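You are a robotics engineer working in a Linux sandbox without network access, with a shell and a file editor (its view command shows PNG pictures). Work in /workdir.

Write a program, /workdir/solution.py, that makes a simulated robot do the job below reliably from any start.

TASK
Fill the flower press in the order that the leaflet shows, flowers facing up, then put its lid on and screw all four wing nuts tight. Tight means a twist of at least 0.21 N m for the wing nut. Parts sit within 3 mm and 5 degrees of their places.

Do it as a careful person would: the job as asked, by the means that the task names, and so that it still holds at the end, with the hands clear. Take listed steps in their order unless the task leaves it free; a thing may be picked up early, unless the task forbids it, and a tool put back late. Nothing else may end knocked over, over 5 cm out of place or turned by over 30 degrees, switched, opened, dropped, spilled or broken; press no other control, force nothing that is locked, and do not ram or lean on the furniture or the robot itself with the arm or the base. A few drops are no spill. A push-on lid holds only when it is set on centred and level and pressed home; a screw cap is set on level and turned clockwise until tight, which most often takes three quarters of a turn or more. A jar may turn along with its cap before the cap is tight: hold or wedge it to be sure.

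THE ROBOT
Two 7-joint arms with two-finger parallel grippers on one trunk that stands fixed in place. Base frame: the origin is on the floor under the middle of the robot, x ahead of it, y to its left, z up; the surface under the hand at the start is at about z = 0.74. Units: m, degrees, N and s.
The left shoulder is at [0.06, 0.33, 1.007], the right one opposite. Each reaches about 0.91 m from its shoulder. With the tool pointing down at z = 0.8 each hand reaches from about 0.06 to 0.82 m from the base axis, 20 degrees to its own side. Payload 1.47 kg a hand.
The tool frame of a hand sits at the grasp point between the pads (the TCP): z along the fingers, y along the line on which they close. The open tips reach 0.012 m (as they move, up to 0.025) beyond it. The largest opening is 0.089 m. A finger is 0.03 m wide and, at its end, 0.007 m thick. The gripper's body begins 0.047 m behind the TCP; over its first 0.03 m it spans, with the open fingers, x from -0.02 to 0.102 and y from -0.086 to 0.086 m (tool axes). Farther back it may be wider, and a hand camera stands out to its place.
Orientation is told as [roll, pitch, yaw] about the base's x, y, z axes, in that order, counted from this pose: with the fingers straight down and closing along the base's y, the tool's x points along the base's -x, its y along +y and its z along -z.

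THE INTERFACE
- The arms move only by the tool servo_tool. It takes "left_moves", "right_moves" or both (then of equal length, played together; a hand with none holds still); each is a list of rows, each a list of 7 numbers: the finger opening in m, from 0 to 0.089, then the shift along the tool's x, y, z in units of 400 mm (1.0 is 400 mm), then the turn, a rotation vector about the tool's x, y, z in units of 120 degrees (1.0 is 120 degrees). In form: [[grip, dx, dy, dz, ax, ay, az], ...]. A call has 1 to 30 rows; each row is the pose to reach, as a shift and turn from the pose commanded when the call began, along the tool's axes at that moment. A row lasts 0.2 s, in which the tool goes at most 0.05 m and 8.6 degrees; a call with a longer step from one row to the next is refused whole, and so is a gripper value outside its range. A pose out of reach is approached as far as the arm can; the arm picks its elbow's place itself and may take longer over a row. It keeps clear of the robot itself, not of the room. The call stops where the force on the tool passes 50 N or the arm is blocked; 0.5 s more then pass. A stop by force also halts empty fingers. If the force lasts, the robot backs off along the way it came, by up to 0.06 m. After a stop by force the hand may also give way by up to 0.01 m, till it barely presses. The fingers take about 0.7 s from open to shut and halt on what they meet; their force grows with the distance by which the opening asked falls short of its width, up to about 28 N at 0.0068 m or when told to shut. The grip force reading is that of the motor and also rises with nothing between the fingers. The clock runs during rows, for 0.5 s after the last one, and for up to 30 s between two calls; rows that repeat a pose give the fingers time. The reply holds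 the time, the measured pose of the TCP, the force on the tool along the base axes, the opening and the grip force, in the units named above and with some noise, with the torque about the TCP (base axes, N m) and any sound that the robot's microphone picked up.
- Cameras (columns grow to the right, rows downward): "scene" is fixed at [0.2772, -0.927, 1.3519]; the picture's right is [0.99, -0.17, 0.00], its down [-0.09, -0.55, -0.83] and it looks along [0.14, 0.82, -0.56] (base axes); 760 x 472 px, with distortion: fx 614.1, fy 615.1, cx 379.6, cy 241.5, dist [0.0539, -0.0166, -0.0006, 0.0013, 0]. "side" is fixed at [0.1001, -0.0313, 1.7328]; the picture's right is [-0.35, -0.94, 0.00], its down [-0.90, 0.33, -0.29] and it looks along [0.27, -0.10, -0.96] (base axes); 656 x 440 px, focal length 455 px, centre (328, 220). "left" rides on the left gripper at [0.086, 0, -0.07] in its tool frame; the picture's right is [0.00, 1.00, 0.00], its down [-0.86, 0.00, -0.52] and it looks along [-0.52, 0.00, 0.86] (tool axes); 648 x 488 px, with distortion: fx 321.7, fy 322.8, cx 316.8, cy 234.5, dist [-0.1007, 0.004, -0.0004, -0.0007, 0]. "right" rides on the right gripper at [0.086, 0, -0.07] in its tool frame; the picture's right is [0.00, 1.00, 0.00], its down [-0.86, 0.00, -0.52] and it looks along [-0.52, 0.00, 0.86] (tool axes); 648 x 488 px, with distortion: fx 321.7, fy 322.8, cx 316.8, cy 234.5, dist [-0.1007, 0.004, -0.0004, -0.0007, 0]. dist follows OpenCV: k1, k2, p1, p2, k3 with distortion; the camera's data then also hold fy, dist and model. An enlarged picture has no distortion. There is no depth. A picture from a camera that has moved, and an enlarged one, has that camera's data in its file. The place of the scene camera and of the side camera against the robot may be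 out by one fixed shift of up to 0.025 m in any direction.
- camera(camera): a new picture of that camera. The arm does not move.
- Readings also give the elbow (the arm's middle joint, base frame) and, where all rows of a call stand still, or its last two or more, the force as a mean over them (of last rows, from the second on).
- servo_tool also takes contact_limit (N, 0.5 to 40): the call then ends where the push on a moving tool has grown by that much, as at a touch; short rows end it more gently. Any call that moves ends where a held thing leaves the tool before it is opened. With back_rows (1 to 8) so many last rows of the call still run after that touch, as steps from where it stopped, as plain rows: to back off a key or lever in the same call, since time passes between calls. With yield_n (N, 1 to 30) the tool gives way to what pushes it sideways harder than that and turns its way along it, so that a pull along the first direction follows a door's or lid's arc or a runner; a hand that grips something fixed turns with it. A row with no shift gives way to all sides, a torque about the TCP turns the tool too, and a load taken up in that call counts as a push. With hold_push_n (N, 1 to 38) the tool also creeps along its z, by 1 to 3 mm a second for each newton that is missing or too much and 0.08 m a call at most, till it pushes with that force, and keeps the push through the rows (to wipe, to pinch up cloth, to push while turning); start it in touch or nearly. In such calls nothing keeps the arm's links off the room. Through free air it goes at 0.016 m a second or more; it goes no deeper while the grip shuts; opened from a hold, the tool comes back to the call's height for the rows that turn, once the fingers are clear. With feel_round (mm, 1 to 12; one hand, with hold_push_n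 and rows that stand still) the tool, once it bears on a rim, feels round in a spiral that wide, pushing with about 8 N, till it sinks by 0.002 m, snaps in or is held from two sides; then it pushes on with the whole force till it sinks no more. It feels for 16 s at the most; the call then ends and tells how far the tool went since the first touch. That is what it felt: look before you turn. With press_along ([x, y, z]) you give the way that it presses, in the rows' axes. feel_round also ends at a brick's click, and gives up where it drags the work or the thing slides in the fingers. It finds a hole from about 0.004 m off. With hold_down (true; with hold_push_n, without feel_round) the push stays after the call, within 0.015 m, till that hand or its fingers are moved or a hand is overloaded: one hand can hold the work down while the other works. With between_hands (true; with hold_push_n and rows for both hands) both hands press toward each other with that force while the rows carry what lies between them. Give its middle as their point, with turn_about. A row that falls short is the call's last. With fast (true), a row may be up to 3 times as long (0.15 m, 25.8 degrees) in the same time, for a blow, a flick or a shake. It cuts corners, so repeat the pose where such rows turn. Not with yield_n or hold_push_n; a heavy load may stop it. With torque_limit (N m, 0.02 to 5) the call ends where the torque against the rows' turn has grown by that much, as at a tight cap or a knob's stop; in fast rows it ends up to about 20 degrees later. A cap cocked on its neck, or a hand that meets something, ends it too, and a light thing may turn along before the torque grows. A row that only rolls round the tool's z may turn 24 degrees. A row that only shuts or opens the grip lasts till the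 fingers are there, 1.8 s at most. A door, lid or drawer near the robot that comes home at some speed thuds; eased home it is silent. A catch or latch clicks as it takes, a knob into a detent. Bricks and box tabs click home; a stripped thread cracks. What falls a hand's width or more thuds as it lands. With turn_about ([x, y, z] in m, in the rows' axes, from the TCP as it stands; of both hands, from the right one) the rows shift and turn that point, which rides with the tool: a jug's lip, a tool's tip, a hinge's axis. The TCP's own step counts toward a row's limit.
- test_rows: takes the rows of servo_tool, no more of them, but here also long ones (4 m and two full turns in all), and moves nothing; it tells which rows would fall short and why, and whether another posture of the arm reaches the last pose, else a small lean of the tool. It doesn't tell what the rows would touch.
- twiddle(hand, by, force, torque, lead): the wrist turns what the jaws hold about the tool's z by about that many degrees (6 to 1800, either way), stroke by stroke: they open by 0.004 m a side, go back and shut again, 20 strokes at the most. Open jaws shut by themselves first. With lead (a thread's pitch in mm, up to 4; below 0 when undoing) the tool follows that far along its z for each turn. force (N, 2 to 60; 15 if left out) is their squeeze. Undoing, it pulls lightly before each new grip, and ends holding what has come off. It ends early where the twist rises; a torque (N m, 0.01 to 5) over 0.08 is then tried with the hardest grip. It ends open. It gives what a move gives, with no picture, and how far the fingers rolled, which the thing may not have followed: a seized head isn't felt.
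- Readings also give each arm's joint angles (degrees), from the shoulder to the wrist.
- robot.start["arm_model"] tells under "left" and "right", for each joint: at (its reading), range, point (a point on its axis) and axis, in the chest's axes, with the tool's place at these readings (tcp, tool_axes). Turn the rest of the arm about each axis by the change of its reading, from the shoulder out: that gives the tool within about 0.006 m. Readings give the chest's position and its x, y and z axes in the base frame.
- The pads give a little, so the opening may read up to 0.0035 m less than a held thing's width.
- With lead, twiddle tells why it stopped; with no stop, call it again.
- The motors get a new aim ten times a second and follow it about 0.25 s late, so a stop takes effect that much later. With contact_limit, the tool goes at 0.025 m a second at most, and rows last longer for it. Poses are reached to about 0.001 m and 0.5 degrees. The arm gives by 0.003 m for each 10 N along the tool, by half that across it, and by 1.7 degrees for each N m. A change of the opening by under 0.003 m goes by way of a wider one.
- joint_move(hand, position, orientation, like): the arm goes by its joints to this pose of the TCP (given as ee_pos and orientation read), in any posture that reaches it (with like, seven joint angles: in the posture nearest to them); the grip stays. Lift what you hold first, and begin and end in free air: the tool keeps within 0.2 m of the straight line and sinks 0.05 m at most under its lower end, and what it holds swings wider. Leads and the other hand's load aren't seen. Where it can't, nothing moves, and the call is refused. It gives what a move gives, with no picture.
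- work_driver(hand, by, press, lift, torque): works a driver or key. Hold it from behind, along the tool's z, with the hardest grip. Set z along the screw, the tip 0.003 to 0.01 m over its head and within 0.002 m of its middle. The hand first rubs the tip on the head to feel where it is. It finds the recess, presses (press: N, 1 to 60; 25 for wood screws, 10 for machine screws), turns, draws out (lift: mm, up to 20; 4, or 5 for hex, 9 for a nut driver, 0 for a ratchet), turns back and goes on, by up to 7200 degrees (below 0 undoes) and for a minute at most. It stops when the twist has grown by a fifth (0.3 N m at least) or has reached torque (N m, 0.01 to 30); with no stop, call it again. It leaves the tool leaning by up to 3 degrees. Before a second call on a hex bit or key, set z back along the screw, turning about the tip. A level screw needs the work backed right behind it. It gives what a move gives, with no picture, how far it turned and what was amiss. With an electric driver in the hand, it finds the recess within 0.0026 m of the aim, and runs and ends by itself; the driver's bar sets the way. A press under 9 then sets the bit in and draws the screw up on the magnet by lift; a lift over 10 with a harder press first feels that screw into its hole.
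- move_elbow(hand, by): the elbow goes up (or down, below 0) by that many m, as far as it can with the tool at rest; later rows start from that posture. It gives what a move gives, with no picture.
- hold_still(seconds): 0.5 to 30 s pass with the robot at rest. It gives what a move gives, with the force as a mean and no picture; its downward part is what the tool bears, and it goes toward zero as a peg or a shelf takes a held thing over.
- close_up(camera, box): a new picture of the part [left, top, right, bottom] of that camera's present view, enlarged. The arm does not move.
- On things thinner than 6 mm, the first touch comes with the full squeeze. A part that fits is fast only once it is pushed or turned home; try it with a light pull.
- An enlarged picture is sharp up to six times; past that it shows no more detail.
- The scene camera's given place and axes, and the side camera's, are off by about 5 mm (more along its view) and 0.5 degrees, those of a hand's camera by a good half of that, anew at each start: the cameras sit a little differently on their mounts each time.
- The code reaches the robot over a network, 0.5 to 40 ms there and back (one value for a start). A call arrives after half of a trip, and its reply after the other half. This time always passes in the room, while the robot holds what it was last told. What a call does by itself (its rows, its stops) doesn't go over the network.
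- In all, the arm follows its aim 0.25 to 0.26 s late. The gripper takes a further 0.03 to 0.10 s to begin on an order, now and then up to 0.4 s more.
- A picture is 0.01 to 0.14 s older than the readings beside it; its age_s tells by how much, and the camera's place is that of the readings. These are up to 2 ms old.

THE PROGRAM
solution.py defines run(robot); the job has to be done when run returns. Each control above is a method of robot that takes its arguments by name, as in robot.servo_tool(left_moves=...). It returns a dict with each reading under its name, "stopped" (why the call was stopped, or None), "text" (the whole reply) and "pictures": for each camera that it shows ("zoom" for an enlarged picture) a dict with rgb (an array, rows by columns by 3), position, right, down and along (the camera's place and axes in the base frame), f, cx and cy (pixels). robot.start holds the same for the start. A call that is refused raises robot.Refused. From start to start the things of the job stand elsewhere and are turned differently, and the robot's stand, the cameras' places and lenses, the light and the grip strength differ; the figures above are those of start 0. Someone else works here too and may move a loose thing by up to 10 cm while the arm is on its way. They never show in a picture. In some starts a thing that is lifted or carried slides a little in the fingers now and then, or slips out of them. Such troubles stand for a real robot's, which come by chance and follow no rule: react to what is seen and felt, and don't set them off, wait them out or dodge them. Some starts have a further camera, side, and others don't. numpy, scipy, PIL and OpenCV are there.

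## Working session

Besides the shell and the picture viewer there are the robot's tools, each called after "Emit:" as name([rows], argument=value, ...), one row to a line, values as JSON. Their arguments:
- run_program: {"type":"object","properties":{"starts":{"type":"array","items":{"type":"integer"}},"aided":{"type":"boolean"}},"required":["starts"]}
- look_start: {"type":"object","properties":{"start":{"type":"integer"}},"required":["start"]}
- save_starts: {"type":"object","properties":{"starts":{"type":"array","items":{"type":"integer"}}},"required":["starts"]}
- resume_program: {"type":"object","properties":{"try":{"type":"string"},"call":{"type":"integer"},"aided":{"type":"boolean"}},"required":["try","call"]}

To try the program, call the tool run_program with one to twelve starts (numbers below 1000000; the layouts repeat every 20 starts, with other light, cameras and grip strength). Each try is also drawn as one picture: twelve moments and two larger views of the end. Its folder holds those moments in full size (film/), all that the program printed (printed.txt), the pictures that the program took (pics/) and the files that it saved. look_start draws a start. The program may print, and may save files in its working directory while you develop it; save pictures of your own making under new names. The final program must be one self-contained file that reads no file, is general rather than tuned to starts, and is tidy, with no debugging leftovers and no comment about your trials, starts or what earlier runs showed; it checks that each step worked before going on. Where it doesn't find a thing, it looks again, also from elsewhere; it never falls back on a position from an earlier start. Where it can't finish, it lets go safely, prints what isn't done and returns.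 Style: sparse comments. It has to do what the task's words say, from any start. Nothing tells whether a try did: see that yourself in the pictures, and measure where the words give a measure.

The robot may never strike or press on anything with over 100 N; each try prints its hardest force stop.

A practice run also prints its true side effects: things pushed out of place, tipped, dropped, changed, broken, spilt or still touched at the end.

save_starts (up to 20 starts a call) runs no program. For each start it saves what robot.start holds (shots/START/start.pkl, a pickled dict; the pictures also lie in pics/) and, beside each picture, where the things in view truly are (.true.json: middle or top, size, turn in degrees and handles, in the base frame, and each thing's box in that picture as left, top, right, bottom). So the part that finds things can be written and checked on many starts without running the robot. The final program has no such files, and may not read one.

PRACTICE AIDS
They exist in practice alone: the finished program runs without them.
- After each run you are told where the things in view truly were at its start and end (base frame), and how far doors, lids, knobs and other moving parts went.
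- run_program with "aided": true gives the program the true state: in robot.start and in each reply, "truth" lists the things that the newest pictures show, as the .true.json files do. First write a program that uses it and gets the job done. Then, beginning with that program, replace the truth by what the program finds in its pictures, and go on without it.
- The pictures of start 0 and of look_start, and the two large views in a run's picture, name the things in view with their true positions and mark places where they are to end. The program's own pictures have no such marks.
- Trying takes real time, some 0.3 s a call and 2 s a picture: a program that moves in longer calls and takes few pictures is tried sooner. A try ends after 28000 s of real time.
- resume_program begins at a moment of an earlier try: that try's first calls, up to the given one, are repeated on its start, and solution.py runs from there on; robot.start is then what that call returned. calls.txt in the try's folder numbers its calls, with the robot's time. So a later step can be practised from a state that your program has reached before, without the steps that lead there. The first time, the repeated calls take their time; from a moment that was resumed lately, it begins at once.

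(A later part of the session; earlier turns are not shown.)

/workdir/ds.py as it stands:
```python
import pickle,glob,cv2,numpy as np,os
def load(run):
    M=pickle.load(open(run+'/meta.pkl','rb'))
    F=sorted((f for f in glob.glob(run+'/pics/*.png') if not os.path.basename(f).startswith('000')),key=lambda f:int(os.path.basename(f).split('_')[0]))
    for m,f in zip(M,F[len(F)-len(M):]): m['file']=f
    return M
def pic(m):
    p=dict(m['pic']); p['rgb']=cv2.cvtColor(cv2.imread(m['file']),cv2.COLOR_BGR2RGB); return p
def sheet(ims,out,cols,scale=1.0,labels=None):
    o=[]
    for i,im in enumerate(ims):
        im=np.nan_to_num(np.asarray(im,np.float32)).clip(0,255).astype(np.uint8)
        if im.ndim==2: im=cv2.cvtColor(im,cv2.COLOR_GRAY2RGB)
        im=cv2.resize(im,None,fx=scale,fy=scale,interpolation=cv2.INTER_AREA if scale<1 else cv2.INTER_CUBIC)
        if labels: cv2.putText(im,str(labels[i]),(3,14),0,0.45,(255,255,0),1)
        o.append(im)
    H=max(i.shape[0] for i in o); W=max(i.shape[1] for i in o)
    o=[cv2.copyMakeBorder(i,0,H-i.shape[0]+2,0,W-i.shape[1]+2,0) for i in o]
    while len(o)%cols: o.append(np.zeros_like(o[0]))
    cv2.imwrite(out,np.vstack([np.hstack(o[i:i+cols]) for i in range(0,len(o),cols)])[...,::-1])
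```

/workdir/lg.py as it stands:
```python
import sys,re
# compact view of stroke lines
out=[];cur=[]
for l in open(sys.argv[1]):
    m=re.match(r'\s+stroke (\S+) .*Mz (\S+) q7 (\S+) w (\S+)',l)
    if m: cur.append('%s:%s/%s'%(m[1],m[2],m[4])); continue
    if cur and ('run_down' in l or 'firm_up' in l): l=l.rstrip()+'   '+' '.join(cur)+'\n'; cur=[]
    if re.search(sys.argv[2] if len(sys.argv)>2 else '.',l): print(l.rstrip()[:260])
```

Emit:
run_program(starts=[200,201,202,203,204,205,206,207,208,209,210,211], aided=false)

```text
start 200: the program ran to its end; ended at 1219 s after 591 calls; force stops 0; side effects: none; picture: runs/031_start200/film.png
truly, at the start (base frame, m): corrugated card middle [0.36, 0.14, 0.808], turned -90.0 degrees; pansy blotter middle [0.514, -0.36, 0.808], turned -90.0 degrees; corrugated card middle [0.435, 0.14, 0.808], turned -90.0 degrees; fern blotter middle [0.439, -0.5, 0.808], turned -90.0 degrees; corrugated card middle [0.51, 0.14, 0.808], turned -90.0 degrees; marigold blotter middle [0.364, -0.375, 0.808], turned -90.0 degrees; flower press lid middle [0.5, -0.017, 0.76], turned -90.0 degrees; wing nut middle [0.484, -0.317, 0.756], turned 111.0 degrees; wing nut middle [0.605, -0.035, 0.756], turned -135.0 degrees; wing nut middle [0.356, 0.052, 0.756], turned -106.0 degrees; wing nut middle [0.419, -0.291, 0.756], turned 136.0 degrees; flower press base middle [0.48, -0.185, 0.768], turned -90.0 degrees; flower press drawing board middle [0.47, -0.185, 0.75], turned -90.0 degrees; flower press leaflet middle [0.771, -0.114, 0.873], turned -92.0 degrees
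truly, at the end (base frame, m): corrugated card middle [0.478, -0.187, 0.768], turned -91.0 degrees; pansy blotter middle [0.477, -0.186, 0.761], turned -89.0 degrees; corrugated card middle [0.478, -0.185, 0.763], turned -89.0 degrees; fern blotter middle [0.478, -0.186, 0.766], turned -89.0 degrees; corrugated card middle [0.478, -0.187, 0.758], turned -90.0 degrees; marigold blotter middle [0.477, -0.185, 0.771], turned -90.0 degrees; flower press lid middle [0.477, -0.186, 0.784], turned -91.0 degrees; wing nut middle [0.532, -0.133, 0.789], turned 52.0 degrees; wing nut middle [0.426, -0.132, 0.789], turned 169.0 degrees; wing nut middle [0.425, -0.238, 0.789], turned 157.0 degrees; wing nut middle [0.531, -0.239, 0.789], turned 74.0 degrees

start 201: the program ran to its end; ended at 1584 s after 757 calls; force stops 0; side effects: none; picture: runs/031_start201/film.png
truly, at the start (base frame, m): corrugated card middle [0.51, 0.24, 0.808], turned -90.0 degrees; pansy blotter middle [0.664, -0.26, 0.808], turned -90.0 degrees; corrugated card middle [0.585, 0.24, 0.808], turned -90.0 degrees; fern blotter middle [0.589, -0.4, 0.808], turned -90.0 degrees; corrugated card middle [0.66, 0.24, 0.808], turned -90.0 degrees; marigold blotter middle [0.514, -0.275, 0.808], turned -90.0 degrees; flower press lid middle [0.65, 0.083, 0.76], turned -90.0 degrees; wing nut middle [0.54, 0.308, 0.756], turned -47.0 degrees; wing nut middle [0.759, 0.092, 0.756], turned -174.0 degrees; wing nut middle [0.731, -0.151, 0.756], turned 39.0 degrees; wing nut middle [0.515, 0.035, 0.756], turned -75.0 degrees; flower press base middle [0.63, -0.085, 0.768], turned -90.0 degrees; flower press drawing board middle [0.62, -0.085, 0.75], turned -90.0 degrees
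truly, at the end (base frame, m): corrugated card middle [0.629, -0.086, 0.768], turned -91.0 degrees; pansy blotter middle [0.628, -0.084, 0.761], turned -90.0 degrees; corrugated card middle [0.628, -0.085, 0.763], turned -91.0 degrees; fern blotter middle [0.628, -0.085, 0.766], turned -91.0 degrees; corrugated card middle [0.629, -0.086, 0.758], turned -92.0 degrees; marigold blotter middle [0.628, -0.085, 0.771], turned -91.0 degrees; flower press lid middle [0.629, -0.084, 0.784], turned 90.0 degrees; wing nut middle [0.682, -0.137, 0.79], turned -101.0 degrees; wing nut middle [0.65, -0.058, 0.786], turned 119.0 degrees; wing nut middle [0.576, -0.137, 0.79], turned -112.0 degrees; wing nut middle [0.682, -0.031, 0.79], turned 43.0 degrees
Not done: a nut is no longer seen on its bolt

start 202: the program ran to its end; ended at 1302 s after 634 calls; force stops 0; side effects: none; picture: runs/031_start202/film.png
truly, at the start (base frame, m): corrugated card middle [0.41, 0.19, 0.808], turned -90.0 degrees; pansy blotter middle [0.564, -0.31, 0.808], turned -90.0 degrees; corrugated card middle [0.485, 0.19, 0.808], turned -90.0 degrees; fern blotter middle [0.489, -0.45, 0.808], turned -90.0 degrees; corrugated card middle [0.56, 0.19, 0.808], turned -90.0 degrees; marigold blotter middle [0.414, -0.325, 0.808], turned -90.0 degrees; flower press lid middle [0.55, 0.033, 0.76], turned -90.0 degrees; wing nut middle [0.414, 0.097, 0.756], turned 58.0 degrees; wing nut middle [0.346, -0.251, 0.748], turned 122.0 degrees; wing nut middle [0.352, -0.329, 0.748], turned -77.0 degrees; wing nut middle [0.652, -0.286, 0.756], turned -81.0 degrees; flower press base middle [0.53, -0.135, 0.768], turned -90.0 degrees; flower press drawing board middle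 [0.52, -0.135, 0.75], turned -90.0 degrees
truly, at the end (base frame, m): corrugated card middle [0.527, -0.136, 0.768], turned -89.0 degrees; pansy blotter middle [0.527, -0.137, 0.761], turned -90.0 degrees; corrugated card middle [0.529, -0.136, 0.763], turned -90.0 degrees; fern blotter middle [0.527, -0.136, 0.766], turned -91.0 degrees; corrugated card middle [0.528, -0.137, 0.758], turned -90.0 degrees; marigold blotter middle [0.527, -0.137, 0.771], turned -90.0 degrees; flower press lid middle [0.528, -0.136, 0.784], turned -90.0 degrees; wing nut middle [0.58, -0.189, 0.789], turned 152.0 degrees; wing nut middle [0.581, -0.083, 0.789], turned -11.0 degrees; wing nut middle [0.475, -0.083, 0.789], turned 178.0 degrees; wing nut middle [0.474, -0.189, 0.789], turned 171.0 degrees

start 203: the program ran to its end; ended at 1558 s after 756 calls; force stops 0; side effects: none; picture: runs/031_start203/film.png
truly, at the start (base frame, m): corrugated card middle [0.46, 0.09, 0.808], turned -90.0 degrees; pansy blotter middle [0.614, -0.41, 0.808], turned -90.0 degrees; corrugated card middle [0.535, 0.09, 0.808], turned -90.0 degrees; fern blotter middle [0.539, -0.55, 0.808], turned -90.0 degrees; corrugated card middle [0.61, 0.09, 0.808], turned -90.0 degrees; marigold blotter middle [0.464, -0.425, 0.808], turned -90.0 degrees; flower press lid middle [0.6, -0.067, 0.76], turned -90.0 degrees; wing nut middle [0.641, 0.084, 0.756], turned -68.0 degrees; wing nut middle [0.674, -0.386, 0.756], turned -90.0 degrees; wing nut middle [0.484, -0.312, 0.756], turned -54.0 degrees; wing nut middle [0.683, -0.231, 0.756], turned 164.0 degrees; flower press base middle [0.58, -0.235, 0.768], turned -90.0 degrees; flower press drawing board middle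 [0.57, -0.235, 0.75], turned -90.0 degrees; flower press leaflet middle [0.86, -0.294, 0.873], turned -87.0 degrees
truly, at the end (base frame, m): corrugated card middle [0.579, -0.235, 0.768], turned -93.0 degrees; pansy blotter middle [0.578, -0.235, 0.761], turned -94.0 degrees; corrugated card middle [0.58, -0.237, 0.763], turned -95.0 degrees; fern blotter middle [0.579, -0.237, 0.766], turned -96.0 degrees; corrugated card middle [0.58, -0.236, 0.758], turned -94.0 degrees; flower press lid middle [0.579, -0.236, 0.784], turned 89.0 degrees; wing nut middle [0.525, -0.288, 0.789], turned 145.0 degrees; wing nut middle [0.633, -0.183, 0.789], turned 160.0 degrees; wing nut middle [0.527, -0.182, 0.789], turned 160.0 degrees; wing nut middle [0.631, -0.289, 0.789], turned -35.0 degrees

start 204: the program ran to its end; ended at 1280 s after 604 calls; force stops 0; side effects: none; picture: runs/031_start204/film.png
truly, at the start (base frame, m): corrugated card middle [0.46, 0.19, 0.808], turned -90.0 degrees; pansy blotter middle [0.615, -0.31, 0.808], turned -90.0 degrees; corrugated card middle [0.535, 0.19, 0.808], turned -90.0 degrees; fern blotter middle [0.54, -0.45, 0.808], turned -90.0 degrees; corrugated card middle [0.61, 0.19, 0.808], turned -90.0 degrees; marigold blotter middle [0.465, -0.325, 0.808], turned -90.0 degrees; flower press lid middle [0.485, 0.029, 0.76], turned 82.0 degrees; wing nut middle [0.699, 0.143, 0.756], turned -58.0 degrees; wing nut middle [0.713, -0.199, 0.756], turned 38.0 degrees; wing nut middle [0.595, 0.024, 0.756], turned -87.0 degrees; wing nut middle [0.425, -0.428, 0.756], turned 157.0 degrees; flower press base middle [0.58, -0.135, 0.768], turned -90.0 degrees; flower press drawing board middle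 [0.57, -0.135, 0.75], turned -90.0 degrees
truly, at the end (base frame, m): corrugated card middle [0.581, -0.137, 0.768], turned -91.0 degrees; pansy blotter middle [0.581, -0.136, 0.761], turned -91.0 degrees; corrugated card middle [0.58, -0.136, 0.763], turned -91.0 degrees; fern blotter middle [0.58, -0.135, 0.766], turned -89.0 degrees; corrugated card middle [0.581, -0.137, 0.758], turned -91.0 degrees; marigold blotter middle [0.581, -0.135, 0.771], turned -90.0 degrees; flower press lid middle [0.581, -0.136, 0.784], turned -91.0 degrees; wing nut middle [0.527, -0.187, 0.789], turned 168.0 degrees; wing nut middle [0.528, -0.081, 0.789], turned -3.0 degrees; wing nut middle [0.633, -0.189, 0.789], turned 142.0 degrees; wing nut middle [0.634, -0.083, 0.789], turned -19.0 degrees

start 205: the program ran to its end; ended at 1182 s after 562 calls; force stops 0; side effects: none; picture: runs/031_start205/film.png
truly, at the start (base frame, m): corrugated card middle [0.31, 0.19, 0.808], turned -90.0 degrees; pansy blotter middle [0.465, -0.31, 0.808], turned -90.0 degrees; corrugated card middle [0.385, 0.19, 0.808], turned -90.0 degrees; fern blotter middle [0.39, -0.45, 0.808], turned -90.0 degrees; corrugated card middle [0.46, 0.19, 0.808], turned -90.0 degrees; marigold blotter middle [0.315, -0.325, 0.808], turned -90.0 degrees; flower press lid middle [0.422, 0.032, 0.76], turned 160.0 degrees; wing nut middle [0.249, -0.15, 0.748], turned -48.0 degrees; wing nut middle [0.412, -0.272, 0.756], turned 135.0 degrees; wing nut middle [0.533, -0.324, 0.756], turned 76.0 degrees; wing nut middle [0.437, -0.521, 0.756], turned 6.0 degrees; flower press base middle [0.43, -0.135, 0.768], turned -90.0 degrees; flower press drawing board middle [0.42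, -0.135, 0.75], turned -90.0 degrees; flower press leaflet middle [0.727, -0.174, 0.873], turned -92.0 degrees
truly, at the end (base frame, m): corrugated card middle [0.43, -0.135, 0.768], turned -90.0 degrees; pansy blotter middle [0.429, -0.136, 0.761], turned -92.0 degrees; corrugated card middle [0.429, -0.135, 0.763], turned -91.0 degrees; fern blotter middle [0.429, -0.135, 0.766], turned -91.0 degrees; corrugated card middle [0.43, -0.137, 0.758], turned -91.0 degrees; marigold blotter middle [0.43, -0.135, 0.771], turned -90.0 degrees; flower press lid middle [0.43, -0.136, 0.784], turned 89.0 degrees; wing nut middle [0.376, -0.188, 0.789], turned 166.0 degrees; wing nut middle [0.483, -0.083, 0.789], turned -13.0 degrees; wing nut middle [0.377, -0.082, 0.789], turned 14.0 degrees; wing nut middle [0.482, -0.189, 0.789], turned -32.0 degrees

start 206: the program ran to its end; ended at 1407 s after 682 calls; force stops 0; side effects: none; picture: runs/031_start206/film.png
truly, at the start (base frame, m): corrugated card middle [0.41, 0.14, 0.808], turned -90.0 degrees; pansy blotter middle [0.565, -0.36, 0.808], turned -90.0 degrees; corrugated card middle [0.485, 0.14, 0.808], turned -90.0 degrees; fern blotter middle [0.49, -0.5, 0.808], turned -90.0 degrees; corrugated card middle [0.56, 0.14, 0.808], turned -90.0 degrees; marigold blotter middle [0.415, -0.375, 0.808], turned -90.0 degrees; flower press lid middle [0.459, -0.02, 0.76], turned 20.0 degrees; wing nut middle [0.6, 0.074, 0.756], turned 10.0 degrees; wing nut middle [0.624, -0.16, 0.756], turned -77.0 degrees; wing nut middle [0.359, -0.407, 0.749], turned 164.0 degrees; wing nut middle [0.557, -0.464, 0.756], turned 58.0 degrees; flower press base middle [0.53, -0.185, 0.768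], turned -90.0 degrees; flower press drawing board middle [0.52, -0.185, 0.75], turned -90.0 degrees; flower press leaflet middle [0.814, -0.262, 0.873], turned -93.0 degrees
truly, at the end (base frame, m): corrugated card middle [0.529, -0.185, 0.768], turned -91.0 degrees; pansy blotter middle [0.529, -0.185, 0.761], turned -91.0 degrees; corrugated card middle [0.529, -0.185, 0.763], turned -91.0 degrees; fern blotter middle [0.53, -0.187, 0.766], turned -90.0 degrees; corrugated card middle [0.53, -0.187, 0.758], turned -91.0 degrees; marigold blotter middle [0.529, -0.186, 0.771], turned -89.0 degrees; flower press lid middle [0.529, -0.186, 0.784], turned -90.0 degrees; wing nut middle [0.582, -0.239, 0.789], turned -38.0 degrees; wing nut middle [0.477, -0.132, 0.789], turned 153.0 degrees; wing nut middle [0.583, -0.133, 0.789], turned -17.0 degrees; wing nut middle [0.476, -0.238, 0.789], turned -46.0 degrees

start 207: the program ran to its end; ended at 1470 s after 731 calls; force stops 0; side effects: none; picture: runs/031_start207/film.png
truly, at the start (base frame, m): corrugated card middle [0.36, 0.29, 0.808], turned -90.0 degrees; pansy blotter middle [0.514, -0.21, 0.808], turned -90.0 degrees; corrugated card middle [0.435, 0.29, 0.808], turned -90.0 degrees; fern blotter middle [0.439, -0.35, 0.808], turned -90.0 degrees; corrugated card middle [0.51, 0.29, 0.808], turned -90.0 degrees; marigold blotter middle [0.364, -0.225, 0.808], turned -90.0 degrees; flower press lid middle [0.5, 0.133, 0.76], turned -90.0 degrees; wing nut middle [0.573, -0.067, 0.756], turned -81.0 degrees; wing nut middle [0.359, 0.153, 0.756], turned 71.0 degrees; wing nut middle [0.393, 0.09, 0.756], turned -135.0 degrees; wing nut middle [0.306, 0.215, 0.746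], turned 96.0 degrees; flower press base middle [0.48, -0.035, 0.768], turned -90.0 degrees; flower press drawing board middle [0.47, -0.035, 0.75], turned -90.0 degrees; flower press leaflet middle [0.787, -0.02, 0.873], turned -84.0 degrees
truly, at the end (base frame, m): corrugated card middle [0.48, -0.037, 0.768], turned -90.0 degrees; pansy blotter middle [0.479, -0.036, 0.761], turned -91.0 degrees; corrugated card middle [0.479, -0.036, 0.763], turned -90.0 degrees; fern blotter middle [0.481, -0.036, 0.766], turned -90.0 degrees; corrugated card middle [0.48, -0.036, 0.758], turned -90.0 degrees; marigold blotter middle [0.479, -0.036, 0.771], turned -90.0 degrees; flower press lid middle [0.48, -0.035, 0.784], turned -90.0 degrees; wing nut middle [0.426, -0.087, 0.789], turned 172.0 degrees; wing nut middle [0.532, -0.088, 0.789], turned 147.0 degrees; wing nut middle [0.533, 0.018, 0.789], turned -15.0 degrees; wing nut middle [0.427, 0.019, 0.789], turned -171.0 degrees

start 208: the program ran to its end; ended at 1242 s after 600 calls; force stops 0; side effects: press nut b on the floor; picture: runs/031_start208/film.png
truly, at the start (base frame, m): corrugated card middle [0.36, 0.19, 0.808], turned -90.0 degrees; pansy blotter middle [0.514, -0.31, 0.808], turned -90.0 degrees; corrugated card middle [0.435, 0.19, 0.808], turned -90.0 degrees; fern blotter middle [0.439, -0.45, 0.808], turned -90.0 degrees; corrugated card middle [0.51, 0.19, 0.808], turned -90.0 degrees; marigold blotter middle [0.364, -0.325, 0.808], turned -90.0 degrees; flower press lid middle [0.5, 0.033, 0.76], turned -90.0 degrees; wing nut middle [0.365, -0.01, 0.756], turned 85.0 degrees; wing nut middle [0.298, 0.085, 0.745], turned 101.0 degrees; wing nut middle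 [0.566, -0.272, 0.756], turned -139.0 degrees; wing nut middle [0.473, -0.52, 0.756], turned -65.0 degrees; flower press base middle [0.48, -0.135, 0.768], turned -90.0 degrees; flower press drawing board middle [0.47, -0.135, 0.75], turned -90.0 degrees; flower press leaflet middle [0.77, -0.085, 0.873], turned -95.0 degrees
truly, at the end (base frame, m): corrugated card middle [0.479, -0.133, 0.768], turned -89.0 degrees; pansy blotter middle [0.479, -0.135, 0.761], turned -89.0 degrees; corrugated card middle [0.479, -0.134, 0.763], turned -91.0 degrees; fern blotter middle [0.478, -0.133, 0.766], turned -91.0 degrees; corrugated card middle [0.48, -0.136, 0.758], turned -90.0 degrees; marigold blotter middle [0.478, -0.134, 0.771], turned -90.0 degrees; flower press lid middle [0.48, -0.134, 0.784], turned 90.0 degrees; wing nut middle [0.533, -0.082, 0.79], turned 93.0 degrees; wing nut middle [0.248, 0.052, 0.005], turned 56.0 degrees; wing nut middle [0.426, -0.187, 0.79], turned -93.0 degrees; wing nut middle [0.532, -0.188, 0.79], turned -99.0 degrees
Not done: no nut is seen where one was expected

start 209: the program ran to its end; ended at 1464 s after 724 calls; force stops 0; side effects: none; picture: runs/031_start209/film.png
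truly, at the start (base frame, m): corrugated card middle [0.31, 0.24, 0.808], turned -90.0 degrees; pansy blotter middle [0.464, -0.26, 0.808], turned -90.0 degrees; corrugated card middle [0.385, 0.24, 0.808], turned -90.0 degrees; fern blotter middle [0.389, -0.4, 0.808], turned -90.0 degrees; corrugated card middle [0.46, 0.24, 0.808], turned -90.0 degrees; marigold blotter middle [0.314, -0.275, 0.808], turned -90.0 degrees; flower press lid middle [0.45, 0.083, 0.76], turned -90.0 degrees; wing nut middle [0.348, 0.018, 0.756], turned -133.0 degrees; wing nut middle [0.252, 0.23, 0.745], turned -100.0 degrees; wing nut middle [0.32, 0.134, 0.756], turned 158.0 degrees; wing nut middle [0.351, -0.327, 0.756], turned -168.0 degrees; flower press base middle [0.43, -0.085, 0.768], turned -90.0 degrees; flower press drawing board middle [0.42, -0.085, 0.75], turned -90.0 degrees; flower press leaflet middle [0.719, -0.169, 0.873], turned -98.0 degrees
truly, at the end (base frame, m): corrugated card middle [0.429, -0.086, 0.768], turned -93.0 degrees; pansy blotter middle [0.43, -0.087, 0.761], turned -92.0 degrees; corrugated card middle [0.43, -0.086, 0.763], turned -92.0 degrees; fern blotter middle [0.43, -0.084, 0.766], turned -91.0 degrees; corrugated card middle [0.43, -0.086, 0.758], turned -91.0 degrees; marigold blotter middle [0.43, -0.084, 0.771], turned -93.0 degrees; flower press lid middle [0.43, -0.085, 0.784], turned -91.0 degrees; wing nut middle [0.483, -0.032, 0.789], turned 1.0 degrees; wing nut middle [0.482, -0.138, 0.789], turned -19.0 degrees; wing nut middle [0.377, -0.031, 0.789], turned -163.0 degrees; wing nut middle [0.376, -0.137, 0.789], turned 2.0 degrees

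start 210: the program ran to its end; ended at 1254 s after 589 calls; force stops 0; side effects: none; picture: runs/031_start210/film.png
truly, at the start (base frame, m): corrugated card middle [0.51, 0.14, 0.808], turned -90.0 degrees; pansy blotter middle [0.665, -0.36, 0.808], turned -90.0 degrees; corrugated card middle [0.585, 0.14, 0.808], turned -90.0 degrees; fern blotter middle [0.59, -0.5, 0.808], turned -90.0 degrees; corrugated card middle [0.66, 0.14, 0.808], turned -90.0 degrees; marigold blotter middle [0.515, -0.375, 0.808], turned -90.0 degrees; flower press lid middle [0.69, -0.019, 0.76], turned 99.0 degrees; wing nut middle [0.701, -0.302, 0.756], turned -156.0 degrees; wing nut middle [0.557, -0.341, 0.756], turned -37.0 degrees; wing nut middle [0.448, -0.105, 0.748], turned -153.0 degrees; wing nut middle [0.565, -0.286, 0.756], turned 71.0 degrees
truly, at the end (base frame, m): corrugated card middle [0.63, -0.188, 0.768], turned -92.0 degrees; pansy blotter middle [0.63, -0.187, 0.761], turned -93.0 degrees; corrugated card middle [0.631, -0.187, 0.763], turned -92.0 degrees; fern blotter middle [0.629, -0.188, 0.766], turned -93.0 degrees; corrugated card middle [0.63, -0.188, 0.758], turned -91.0 degrees; marigold blotter middle [0.63, -0.187, 0.771], turned -91.0 degrees; flower press lid middle [0.63, -0.187, 0.784], turned 90.0 degrees; wing nut middle [0.576, -0.239, 0.789], turned 150.0 degrees; wing nut middle [0.683, -0.133, 0.789], turned 142.0 degrees; wing nut middle [0.577, -0.133, 0.789], turned -19.0 degrees; wing nut middle [0.682, -0.239, 0.789], turned -39.0 degrees

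start 211: the program ran to its end; ended at 1216 s after 582 calls; force stops 0; side effects: none; picture: runs/031_start211/film.png
truly, at the start (base frame, m): corrugated card middle [0.51, 0.19, 0.808], turned -90.0 degrees; pansy blotter middle [0.664, -0.31, 0.808], turned -90.0 degrees; corrugated card middle [0.585, 0.19, 0.808], turned -90.0 degrees; fern blotter middle [0.589, -0.45, 0.808], turned -90.0 degrees; corrugated card middle [0.66, 0.19, 0.808], turned -90.0 degrees; marigold blotter middle [0.514, -0.325, 0.808], turned -90.0 degrees; flower press lid middle [0.65, 0.033, 0.76], turned -90.0 degrees; wing nut middle [0.53, -0.048, 0.756], turned -41.0 degrees; wing nut middle [0.576, -0.339, 0.756], turned -35.0 degrees; wing nut middle [0.448, -0.231, 0.748], turned -139.0 degrees; wing nut middle [0.477, 0.118, 0.756], turned -103.0 degrees; flower press base middle [0.63, -0.135, 0.768], turned -90.0 degrees; flower press drawing board middle [0.62, -0.135, 0.75], turned -90.0 degrees
truly, at the end (base frame, m): corrugated card middle [0.63, -0.135, 0.768], turned -91.0 degrees; pansy blotter middle [0.629, -0.133, 0.761], turned -90.0 degrees; corrugated card middle [0.63, -0.136, 0.763], turned -92.0 degrees; fern blotter middle [0.63, -0.135, 0.766], turned -91.0 degrees; corrugated card middle [0.628, -0.134, 0.758], turned -90.0 degrees; marigold blotter middle [0.63, -0.134, 0.771], turned -90.0 degrees; flower press lid middle [0.63, -0.135, 0.784], turned 89.0 degrees; wing nut middle [0.683, -0.082, 0.789], turned 166.0 degrees; wing nut middle [0.576, -0.187, 0.789], turned 143.0 degrees; wing nut middle [0.682, -0.188, 0.789], turned 155.0 degrees; wing nut middle [0.577, -0.081, 0.789], turned 160.0 degrees
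```

```bash
cd /workdir; for s in 200 201 202 203 204 205 206 207 208 209 210 211; do echo "== $s $(tail -1 runs/031_start$s/log.txt)"; grep TROUBLE runs/031_start$s/log.txt | cut -c1-110 | sort | uniq -c | sort -rn | head -6; done
```

```text
== 200 END t1219 real 1824 calls 591
      1 TROUBLE in take_nut the right hand does not hold what it should q [-24 -18  -3 119  -1  79 -57] [ 54  46 -33  
      1 TROUBLE in seat_nut the right hand does not hold what it should q [-24 -18  -3 119  -1  79 -57] [ 54  46 -33  
      1 TROUBLE in pick_nut the right hand does not hold what it should q [-24 -18  -3 119  -1  79 -57] [ 54  46 -33  
== 201 END t1584 real 2175 calls 757
      3 TROUBLE in run_down a nut is no longer seen on its bolt q [-26 -18  -1 119   0  79 -58] [ -7   9  28 121   0  
      1 TROUBLE in tighten a nut is no longer seen on its bolt q [-26 -18  -1 119   0  79 -58] [ -7   9  28 121   0  3
      1 TROUBLE in take_nut the left arm did not get through: stopped in row 3 (left hand): the held thing left the to
      1 TROUBLE in take_nut no nut is seen where one was expected q [-27 -18  -1 119   0  79 -58] [  -7  -20   19  150
      1 TROUBLE in take_nut no nut is seen where one was expected q [-27 -18  -1 119   0  79 -58] [  -2  -10   35  147
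      1 TROUBLE in take_nut no nut is seen where one was expected q [-27 -18  -1 119   0  79 -58] [   0    0    5  141
== 202 END t1302 real 1927 calls 634
== 203 END t1558 real 2374 calls 756
      1 TROUBLE in take_lid the right hand does not hold what it should q [-26 -18  -2 119   0  79 -58] [ 19  38   8  
      1 TROUBLE in start_nut the right arm did not get through: stopped in row 9 (right hand): the held thing left the
      1 TROUBLE in see_top the marigold does not lie face up in the press q [ 48  36  -3  80   8  45 -16] [-27 -18  -1
      1 TROUBLE in seat_nut the right arm did not get through: stopped in row 9 (right hand): the held thing left the 
      1 TROUBLE in place_sheet the marigold does not lie face up in the press q [ 48  36  -3  80   8  45 -16] [-27 -18
      1 TROUBLE in place_sheet the left arm did not get through: stopped in row 13 (left hand): the held thing left th
== 204 END t1280 real 2033 calls 604
      1 TROUBLE in take_lid the lid is no longer where it was q [-27 -18  -1 119   0  79 -58] [  4  -5  34 134  13  30
      1 TROUBLE in add_lid the lid is no longer where it was q [-27 -18  -1 119   0  79 -58] [  4  -5  34 134  13  30 
== 205 END t1182 real 1837 calls 562
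== 206 END t1407 real 2328 calls 682
      1 TROUBLE in start_nut the right arm did not get through: stopped in row 9 (right hand): the held thing left the
      1 TROUBLE in start_nut the right arm did not get through: stopped in row 4 (right hand): the held thing left the
      1 TROUBLE in seat_nut the right arm did not get through: stopped in row 9 (right hand): the held thing left the 
      1 TROUBLE in seat_nut the right arm did not get through: stopped in row 4 (right hand): the held thing left the 
== 207 END t1470 real 2296 calls 731
      1 TROUBLE in take_nut the right hand does not hold what it should q [-26 -18  -2 119  -1  79 -57] [ 45  39  11  
      1 TROUBLE in take_nut the right hand does not hold what it should q [-26 -18  -1 119   0  79 -58] [  29   66   1
      1 TROUBLE in take_nut the right hand does not hold what it should q [-25 -18  -2 119  -1  80 -57] [ 47  40  23  
      1 TROUBLE in seat_nut the right hand does not hold what it should q [-26 -18  -2 119  -1  79 -57] [ 45  39  11  
      1 TROUBLE in seat_nut the right hand does not hold what it should q [-26 -18  -1 119   0  79 -58] [  29   66   1
      1 TROUBLE in seat_nut the right hand does not hold what it should q [-25 -18  -2 119  -1  80 -57] [ 47  40  23  
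== 208 END t1242 real 1835 calls 600
      1 TROUBLE in take_nut the right hand does not hold what it should q [-24 -18  -3 119  -1  79 -57] [  32   24   2
      1 TROUBLE in take_nut the right arm did not get through: stopped in row 9 (right hand): the held thing left the 
      1 TROUBLE in take_nut the right arm did not get through: stopped in row 7 (right hand): the held thing left the 
      1 TROUBLE in take_nut no nut is seen where one was expected q [-27 -18  -1 119   0  79 -58] [  -9    0  -12  138
      1 TROUBLE in take_nut no nut is seen where one was expected q [-27 -18  -1 119   0  79 -58] [  -3   -1   -4  140
      1 TROUBLE in take_nut no nut is seen where one was expected q [-26 -18  -2 119   0  79 -58] [ 15   6  -5 115  28
== 209 END t1464 real 2182 calls 723
      1 TROUBLE in start_nut the right arm did not get through: stopped in row 15 (right hand): the held thing left th
      1 TROUBLE in seat_nut the right arm did not get through: stopped in row 15 (right hand): the held thing left the
== 210 END t1254 real 1990 calls 589
== 211 END t1216 real 1904 calls 582
```

```bash
cd /workdir; python3 lg.py runs/031_start208/log.txt | awk '/add_lid/{f=1} f' | grep -v "fly \|overhead" | cut -c1-230 | head -120
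```

```text
#222 t463 add_lid () -> None
  #224 t466 see_bolts () -> None
   #234 t483 survey (0.02) -> None
   spots [[565, -271], [304, 84], [364, -10], [472, -518]]
    #238 t488 fit_nut () -> (P(565.2,-272.8,749.0|-1.8,2.0,39.8) 0.7934)
   #238 t488 see_nut (right [ 0.5648 -0.2712  0.7544]) -> P(565.4,-272.5,748.4|0.0,0.0,39.8)
   TRUTH
   #238 t488 nut_plan (P(565.4,-272.5,748.4|0.0,0.0,39.8) right) -> (right P(565.4,-272.5,782.4|61.2,-169.3,-0.0) 0.011 None)
     settle 1 [-0.1 -0.7 -0.4] [ -8  24  14 120  -9  37 153] F [-0.4 -0.2 -0.3]
   #246 t506 pick_nut (right P(565.4,-272.5,782.4|61.2,-169.3,-0.0) 0.011 P(565.4,-272.5,748.4|0.0,0.0,39.8)) -> P(-0.4,0.0,33.5|0.0,-179.5,-0.0)
  #246 t506 take_nut () -> (P(-0.4,0.0,33.5|0.0,-179.5,-0.0) P(565.4,-272.5,748.4|0.0,0.0,39.8))
     settle 2 [-0.3  0.3  0.1] [ -18   -1   39  144    1   37 -136] F [-1.2  0.  -0.3]
  #251 t519 stopped in row 9 (right hand): the force on the tool changed
     press z 820.0 -> 820.0 xy [ 0.4258 -0.1882] F [0.6 0.1 0.6] [-2.   0.5  3.1] M [ 0.   -0.04 -0.01]
     press z 820.0 -> 819.3 xy [ 0.426 -0.189] F [-2.   0.5  3.1] [ 0.1 -0.2  3.7] M [0.02 0.05 0.01]
  #253 t526 start_nut (P(-0.4,0.0,33.5|0.0,-179.5,-0.0) [ 0.4265 -0.1887  0.7884]) -> True
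  #257 t533 see_bolts () -> None
 #257 t533 seat_nut ((-1 -1)) -> None
 #269 t582 run_down ((-1 -1) 1440) -> None   171:0.07/7.7 180:-0.01/2.9 180:0.0/2.9 180:0.01/8.9 180:0.01/7.9 180:0.04/7.9 180:0.0/2.5 180:-0.04/2.5
#269 t582 add_nut ((-1 -1)) -> None
  #271 t587 see_bolts () -> None
    #275 t593 fit_nut () -> (P(305.3,86.2,750.4|99.1,-82.9,-43.2) 0.9122)
   #275 t593 see_nut (right [0.3038 0.0844 0.7535]) -> P(305.3,86.2,751.2|99.1,-82.9,-43.2)
   TRUTH
   #275 t593 nut_plan (P(305.3,86.2,751.2|99.1,-82.9,-43.2) right) -> (right P(295.1,84.1,766.1|179.0,18.5,0.0) 0.038 P(349.3,84.5,759.2|112.3,58.7,33.3))
     settle 1 [0.2 0.6 0.1] [ 59  21   2 127  -1  32  49] F [-0.2 -0.2  0.1]
  #279 t604 stopped in row 3 (right hand): the force on the tool changed
   #283 t608 pick_nut (right P(295.1,84.1,766.1|179.0,18.5,0.0) 0.038 P(305.3,86.2,751.2|99.1,-82.9,-43.2)) -> P(10.0,-0.0,14.1|-44.2,-44.2,81.9)
  #285 t615 stopped in row 10 (right hand): the force on the tool change
   #287 t617 put_nut (right P(10.0,-0.0,14.1|-44.2,-44.2,81.9) P(349.3,84.5,759.2|112.3,58.7,33.3) 0.038) -> None
    #291 t623 fit_nut () -> (P(350.0,84.3,758.3|108.1,57.9,32.4) 0.9143)
   #291 t623 see_nut (right [0.3549 0.0809 0.7548]) -> P(350.0,84.3,758.2|108.1,57.9,32.4)
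   TRUTH
   #291 t623 nut_plan (P(350.0,84.3,758.2|108.1,57.9,32.4) right) -> (right P(367.7,72.1,775.5|-37.7,-120.4,-19.6) 0.038 P(349.3,84.5,754.5|30.8,16.5,52.5))
     settle 1 [-0.1 -0.2  0.2] [  37   41   -5  102   54   76 -146] F [-0.2  0.2  0.3]
  #295 t632 stopped in row 3 (right hand): the force on the tool changed
   #299 t637 pick_nut (right P(367.7,72.1,775.5|-37.7,-120.4,-19.6) 0.038 P(350.0,84.3,758.2|108.1,57.9,32.4)) -> P(-1.2,-0.0,27.5|-87.5,-87.5,55.4)
  #300 t639 stopped in row 9 (right hand): the held thing left the tool;
TROUBLE in put_nut the right arm did not get through: stopped in row 9 (right hand): the held thing left the tool; the commanded pose is now the measured one q [-26 -18  -2 119   0  79 -57] [  51   19   -7  114   33   58 -121]
TROUBLE in take_nut the right arm did not get through: stopped in row 9 (right hand): the held thing left the tool; the commanded pose is now the measured one q [-26 -18  -2 119   0  79 -57] [  51   19   -7  114   33   58 -121]
TROUBLE in seat_nut the right arm did not get through: stopped in row 9 (right hand): the held thing left the tool; the commanded pose is now the measured one q [-26 -18  -2 119   0  79 -57] [  51   19   -7  114   33   58 -121]
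 #304 t644 let_go () -> None
  #306 t647 see_bolts () -> None
    #310 t653 fit_nut () -> (P(364.3,-11.0,749.0|-1.9,2.7,86.5) 0.7622)
   #310 t653 see_nut (right [ 0.3638 -0.0099  0.7544]) -> P(364.4,-10.6,748.4|0.0,0.0,86.6)
   TRUTH
   #310 t653 nut_plan (P(364.4,-10.6,748.4|0.0,0.0,86.6) right) -> (right P(364.4,-10.6,782.4|123.4,-131.0,-0.0) 0.011 None)
     settle 1 [-0.1 -0.2 -0. ] [ 47  13  -1 135   0  31 140] F [-0.1  0.7  0. ]
   #317 t668 pick_nut (right P(364.4,-10.6,782.4|123.4,-131.0,-0.0) 0.011 P(364.4,-10.6,748.4|0.0,0.0,86.6)) -> P(-0.0,-0.0,34.0|-0.0,-179.7,-0.0)
  #317 t668 take_nut () -> (P(-0.0,-0.0,34.0|-0.0,-179.7,-0.0) P(364.4,-10.6,748.4|0.0,0.0,86.6))
     settle 1 [ 0.3  0.4 -0. ] [  13   23   16  112   -9   46 -128] F [-0.4 -0.4 -1.5]
  #321 t680 stopped in row 10 (right hand): the force on the tool change
     press z 820.8 -> 820.7 xy [ 0.5324 -0.0824] F [-0.3  0.  -0.4] [-3.3 -1.1  4.2] M [-0.07 -0.03 -0.03]
     press z 820.7 -> 820.0 xy [ 0.5328 -0.0828] F [-3.3 -1.1  4.2] [-0.8 -0.9  6.9] M [-0.05  0.04  0.02]
  #323 t686 start_nut (P(-0.0,-0.0,34.0|-0.0,-179.7,-0.0) [ 0.5322 -0.0827  0.7884]) -> True
  #327 t694 see_bolts () -> None
 #327 t694 seat_nut ((1 1)) -> None
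 #339 t743 run_down ((1 1) 1440) -> None   180:0.01/7.6 180:-0.04/7.2 180:0.01/3.1 180:0.03/8.2 180:0.01/8.2 180:0.03/8.9 180:0.02/7.5 180:0.06/7.5
#339 t743 add_nut ((1 1)) -> None
  #341 t748 see_bolts () -> None
    #345 t755 fit_nut () -> (P(472.5,-520.2,749.2|3.3,-1.2,114.3) 0.7903)
   #345 t755 see_nut (right [ 0.4717 -0.5175  0.7544]) -> P(472.7,-520.5,748.4|0.0,0.0,114.4)
   TRUTH
   #345 t755 nut_plan (P(472.7,-520.5,748.4|0.0,0.0,114.4) right) -> (right P(472.7,-520.5,782.4|151.3,-97.6,0.0) 0.011 None)
     settle 1 [-0.1  0.3  0.8] [ 27  25 -51 131  32  38  18] F [0.3 0.3 0.5]
   #352 t769 pick_nut (right P(472.7,-520.5,782.4|151.3,-97.6,0.0) 0.011 P(472.7,-520.5,748.4|0.0,0.0,114.4)) -> P(0.3,0.0,34.9|0.0,179.8,0.0)
  #352 t769 take_nut () -> (P(0.3,0.0,34.9|0.0,179.8,0.0) P(472.7,-520.5,748.4|0.0,0.0,114.4))
     settle 3 [-0.3 -0.   0.7] [  41   17  -24  122   10   43 -142] F [-0.2  0.5  0.2]
  #357 t781 stopped in row 9 (right hand): the force on the tool changed
     press z 821.5 -> 821.5 xy [ 0.5325 -0.1882] F [ 1.3  0.2 -0.1] [-0.5 -1.1  2.2] M [-0.01  0.    0.05]
     press z 821.5 -> 820.5 xy [ 0.5328 -0.1878] F [-0.5 -1.1  2.2] [-1.8 -0.5  2.2] M [-0.02  0.05  0.  ]
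  #359 t787 start_nut (P(0.3,0.0,34.9|0.0,179.8,0.0) [ 0.5323 -0.1879  0.7884]) -> True
  #363 t795 see_bolts () -> None
 #363 t795 seat_nut ((1 -1)) -> None
 #376 t847 run_down ((1 -1) 1440) -> None   142:0.03/7.4 180:0.0/8.1 180:0.02/8.5 180:0.03/8.5 180:0.04/8.0 180:0.02/8.6 180:0.03/7.7 180:-0.01/7.7 38:0.03/7.7
#376 t847 add_nut ((1 -1)) -> None
  #380 t855 see_bolts () -> None
   #390 t876 survey (0.1) -> None
   spots [[357, 80]]
    #394 t882 fit_nut () -> (P(353.3,84.0,758.7|108.0,58.5,31.4) 0.9123)
   #394 t882 see_nut (right [0.3568 0.0801 0.7535]) -> P(353.3,84.0,758.5|108.0,58.5,31.4)
   TRUTH
   #394 t882 nut_plan (P(353.3,84.0,758.5|108.0,58.5,31.4) right) -> (right P(370.9,71.6,775.6|-38.2,-120.3,-19.9) 0.038 P(350.4,85.2,754.8|31.0,16.8,51.0))
     settle 1 [ 0.4 -0.6  0.5] [  14   43   23  103   39   66 -137] F [ 1.1 -0.7  0. ]
  #398 t891 stopped in row 3 (right hand): the force on the tool changed
   #402 t895 pick_nut (right P(370.9,71.6,775.6|-38.2,-120.3,-19.9) 0.038 P(353.3,84.0,758.5|108.0,58.5,31.4)) -> P(-0.5,0.0,27.5|-87.2,-87.2,55.6)
  #403 t897 stopped in row 7 (right hand): the held thing left the tool;
TROUBLE in put_nut the right arm did not get through: stopped in row 7 (right hand): the held thing left the tool; the commanded pose is now the measured one q [-27 -18  -1 119   0  79 -57] [  20   24   23  111   29   59 -121]
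TROUBLE in take_nut the right arm did not get through: stopped in row 7 (right hand): the held thing left the tool; the commanded pose is now the measured one q [-27 -18  -1 119   0  79 -57] [  20   24   23  111   29   59 -121]
TROUBLE in seat_nut the right arm did not get through: stopped in row 7 (right hand): the held thing left the tool; the commanded pose is now the measured one q [-27 -18  -1 119   0  79 -57] [  20   24   23  111   29   59 -121]
 #407 t903 let_go () -> None
  #409 t906 see_bolts () -> None
   #420 t926 survey (-0.04) -> None
   spots [[305, 85]]
    #424 t932 fit_nut () -> (P(294.9,86.1,746.0|71.7,76.8,59.0) 0.8084)
   #424 t932 see_nut (right [0.3048 0.0847 0.7535]) -> P(294.9,86.1,747.7|71.7,76.8,59.0)
   TRUTH
   #424 t932 nut_plan (P(294.9,86.1,747.7|71.7,76.8,59.0) right) -> (right P(297.2,86.1,767.6|3.8,180.0,0.0) 0.038 P(350.4,85.1,755.7|85.7,53.5,37.7))
     settle 1 [ 0.3 -0.1 -0.4] [  32   24   28  126  -20   34 -103] F [ 0.2 -0.3 -0.3]
  #429 t943  ['heard: thud']
TROUBLE in pick_nut the right hand does not hold what it should q [-24 -18  -3 119  -1  79 -57] [  32   24   28  126  -20   34 -103]
TROUBLE in take_nut the right hand does not hold what it should q [-24 -18  -3 119  -1  79 -57] [  32   24   28  126  -20   34 -103]
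TROUBLE in seat_nut the right hand does not hold what it should q [-24 -18  -3 119  -1  79 -57] [  32   24   28  126  -20   34 -103]
 #432 t948 let_go () -> None
  #434 t952 see_bolts () -> None
   #444 t970 survey (0.02) -> None
   spots [[479, -174], [481, -85], [480, -109], [514, -298]]
    #448 t974 fit_nut () -> (P(479.1,-181.1,842.7|-107.2,-113.2,-63.6) 0.4723)
    #450 t979 fit_nut () -> (P(477.4,-179.7,782.7|-5.8,35.4,80.8) 0.3931)
TROUBLE in see_nut no nut is seen where one was expected q [-26 -18  -2 119   0  79 -58] [  2   4   0 116  23  70 -19]
TROUBLE in take_nut no nut is seen where one was expected q [-26 -18  -2 119   0  79 -58] [  2   4   0 116  23  70 -19]
TROUBLE in seat_nut no nut is seen where one was expected q [-26 -18  -2 119   0  79 -58] [  2   4   0 116  23  70 -19]
 #450 t979 let_go () -> None
  #452 t984 see_bolts () -> None
    #456 t988 fit_nut () -> (P(478.1,-115.9,828.7|118.8,109.4,51.9) 0.5196)
    #458 t994 fit_nut () -> (P(477.5,-121.8,777.3|28.5,6.5,81.8) 0.3784)
TROUBLE in see_nut no nut is seen where one was expected q [-26 -18  -2 119   0  79 -58] [ 15   6  -5 115  28  66 -21]
TROUBLE in take_nut no nut is seen where one was expected q [-26 -18  -2 119   0  79 -58] [ 15   6  -5 115  28  66 -21]
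TROUBLE in seat_nut no nut is seen where one was expected q [-26 -18  -2 119   0  79 -58] [ 15   6  -5 115  28  66 -21]
 #458 t994 let_go () -> None
```

```bash
cd /workdir; cat show.py; ls runs/031_start208/pics | sed -n 1,400p | tr '\n' ' ' | cut -c1-3000; sed -n 395,434p runs/031_start208/calls.txt | cut -c1-200
```

```text
import sys; from ds import *
run,tags,cols,scale=sys.argv[1],sys.argv[2].split(','),int(sys.argv[3]),float(sys.argv[4])
M=[m for r in run.split(',') for m in load('runs/'+r) if m['tag'] in tags]
if len(sys.argv)>5: M=eval('M[%s]'%sys.argv[5])
sheet([pic(m)['rgb'] for m in M],'v/a.png',cols,scale,['%s %d'%(m['tag'],m['n']) for m in M])
000_left.json 000_left.png 000_right.json 000_right.png 000_scene.json 000_scene.png 000_side.json 000_side.png 005_right.json 005_right.png 010_left.json 010_left.png 013_right.json 013_right.png 016_zoom.json 016_zoom.png 018_zoom.json 018_zoom.png 021_zoom.json 021_zoom.png 023_zoom.json 023_zoom.png 033_zoom.json 033_zoom.png 035_zoom.json 035_zoom.png 038_zoom.json 038_zoom.png 040_zoom.json 040_zoom.png 050_right.json 050_right.png 055_left.json 055_left.png 057_left.json 057_left.png 060_zoom.json 060_zoom.png 062_zoom.json 062_zoom.png 065_zoom.json 065_zoom.png 070_zoom.json 070_zoom.png 076_zoom.json 076_zoom.png 078_zoom.json 078_zoom.png 090_zoom.json 090_zoom.png 104_zoom.json 104_zoom.png 107_zoom.json 107_zoom.png 118_zoom.json 118_zoom.png 133_zoom.json 133_zoom.png 136_zoom.json 136_zoom.png 147_zoom.json 147_zoom.png 160_zoom.json 160_zoom.png 163_zoom.json 163_zoom.png 174_zoom.json 174_zoom.png 187_zoom.json 187_zoom.png 189_zoom.json 189_zoom.png 201_zoom.json 201_zoom.png 214_zoom.json 214_zoom.png 216_zoom.json 216_zoom.png 227_zoom.json 227_zoom.png 240_zoom.json 240_zoom.png 244_zoom.json 244_zoom.png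 246_zoom.json 246_zoom.png 253_right.json 253_right.png 261_zoom.json 261_zoom.png 263_zoom.json 263_zoom.png 267_left.json 267_left.png 271_right.json 271_right.png 273_right.json 273_right.png 275_zoom.json 275_zoom.png 278_zoom.json 278_zoom.png 298_zoom.json 298_zoom.png 314_zoom.json 314_zoom.png 316_zoom.json 316_zoom.png 318_zoom.json 318_zoom.png 333_zoom.json 333_zoom.png 335_zoom.json 335_zoom.png 351_zoom.json 351_zoom.png 353_zoom.json 353_zoom.png 355_zoom.json 355_zoom.png 373_zoom.json 373_zoom.png 388_zoom.json 388_zoom.png 391_zoom.json 391_zoom.png 393_zoom.json 393_zoom.png 412_zoom.json 412_zoom.png 430_zoom.json 430_zoom.png 434_left.json 434_left.png 438_right.json 438_right.png 440_right.json 440_right.png 442_zoom.json 442_zoom.png 444_zoom.json 444_zoom.png 460_zoom.json 460_zoom.png 465_left.json 465_left.png 469_right.json 469_right.png 471_right.json 471_right.png 473_zoom.json 473_zoom.png 475_zoom.json 475_zoom.png 486_zoom.json 486_zoom.png 490_left.json 490_left.png 494_right.json 494_right.png 496_right.json 496_right.png 498_zoom.json 498_zoom.png 500_zoom.json 500_zoom.png 502_zoom.json 502_zoom.png 504_zoom.json 504_zoom.png 506_zoom.json 506_zoom.png 509_zoom.json 509_zoom.png 511_zoom.json 511_zoom.png 513_zoom.json 513_zoom.png 515_zoom.json 515_zoom.png 517_zoom.json 517_zoom.png 519_zoom.json 519_zoom.png 521_zoom.json 521_zoom.png 523_zoom.json 523_zoom.png 525_zoom.json 525_zoom.png 529_left.json 529_left.png 533_right.json 533_right.png 535_right.json 535_right.png 538_zoom.json 538_zoom.png 540_zoom.json 540_zoom.png 542_zoom.json 542_zoom.png 544_zoom.json 544_zoom.png 546_zoom.json 546_zoom.png 548_zoom.json 548_zoom.png 550_zoom.json 550_zoom.png 552_zoom.json 552_zoom.png 554_zoom.json 554_zoom.png 556_zoom.json 556_zoom.png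 558_zoom.json 558_zoom.png 560_zoom.json 560_zoom.pn
395 887.1 s servo_tool
396 888.4 s servo_tool
397 889.5 s servo_tool
398 890.8 s servo_tool
399 891.7 s servo_tool
400 892.9 s servo_tool
401 893.9 s hold_still
402 895.0 s servo_tool
403 897.0 s servo_tool
404 897.9 s servo_tool
405 899.9 s hold_still
406 901.4 s servo_tool
407 902.6 s servo_tool
408 905.5 s servo_tool
409 905.6 s close_up
410 909.5 s servo_tool
411 911.6 s hold_still
412 913.2 s joint_move
413 915.6 s servo_tool
414 915.6 s camera
415 918.4 s servo_tool
416 920.5 s joint_move
417 923.6 s servo_tool
418 923.6 s camera
419 925.9 s servo_tool
420 925.9 s camera
421 929.3 s servo_tool
422 929.3 s close_up
423 931.9 s servo_tool
424 931.9 s close_up
425 938.2 s servo_tool
426 939.6 s servo_tool
427 940.6 s servo_tool
428 941.7 s servo_tool
429 943.3 s servo_tool
430 944.3 s servo_tool
431 945.8 s servo_tool
432 947.7 s servo_tool
433 951.5 s servo_tool
434 951.5 s close_up
```

```bash
cd /workdir; python3 show.py 031_start208 see_nut 4 0.55 "2:6" ; cp v/a.png v/b.png; python3 - <<'E'
from ds import *
M=[m for m in load('runs/031_start208') if m['tag']=='see_nut' and m['n'] in (273,275,289,291,392,394,422,424)]
sheet([pic(m)['rgb'] for m in M],'v/a.png',4,0.6,['%s %d'%(m['tag'],m['n']) for m in M])
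E
```

```text
(no output)
```

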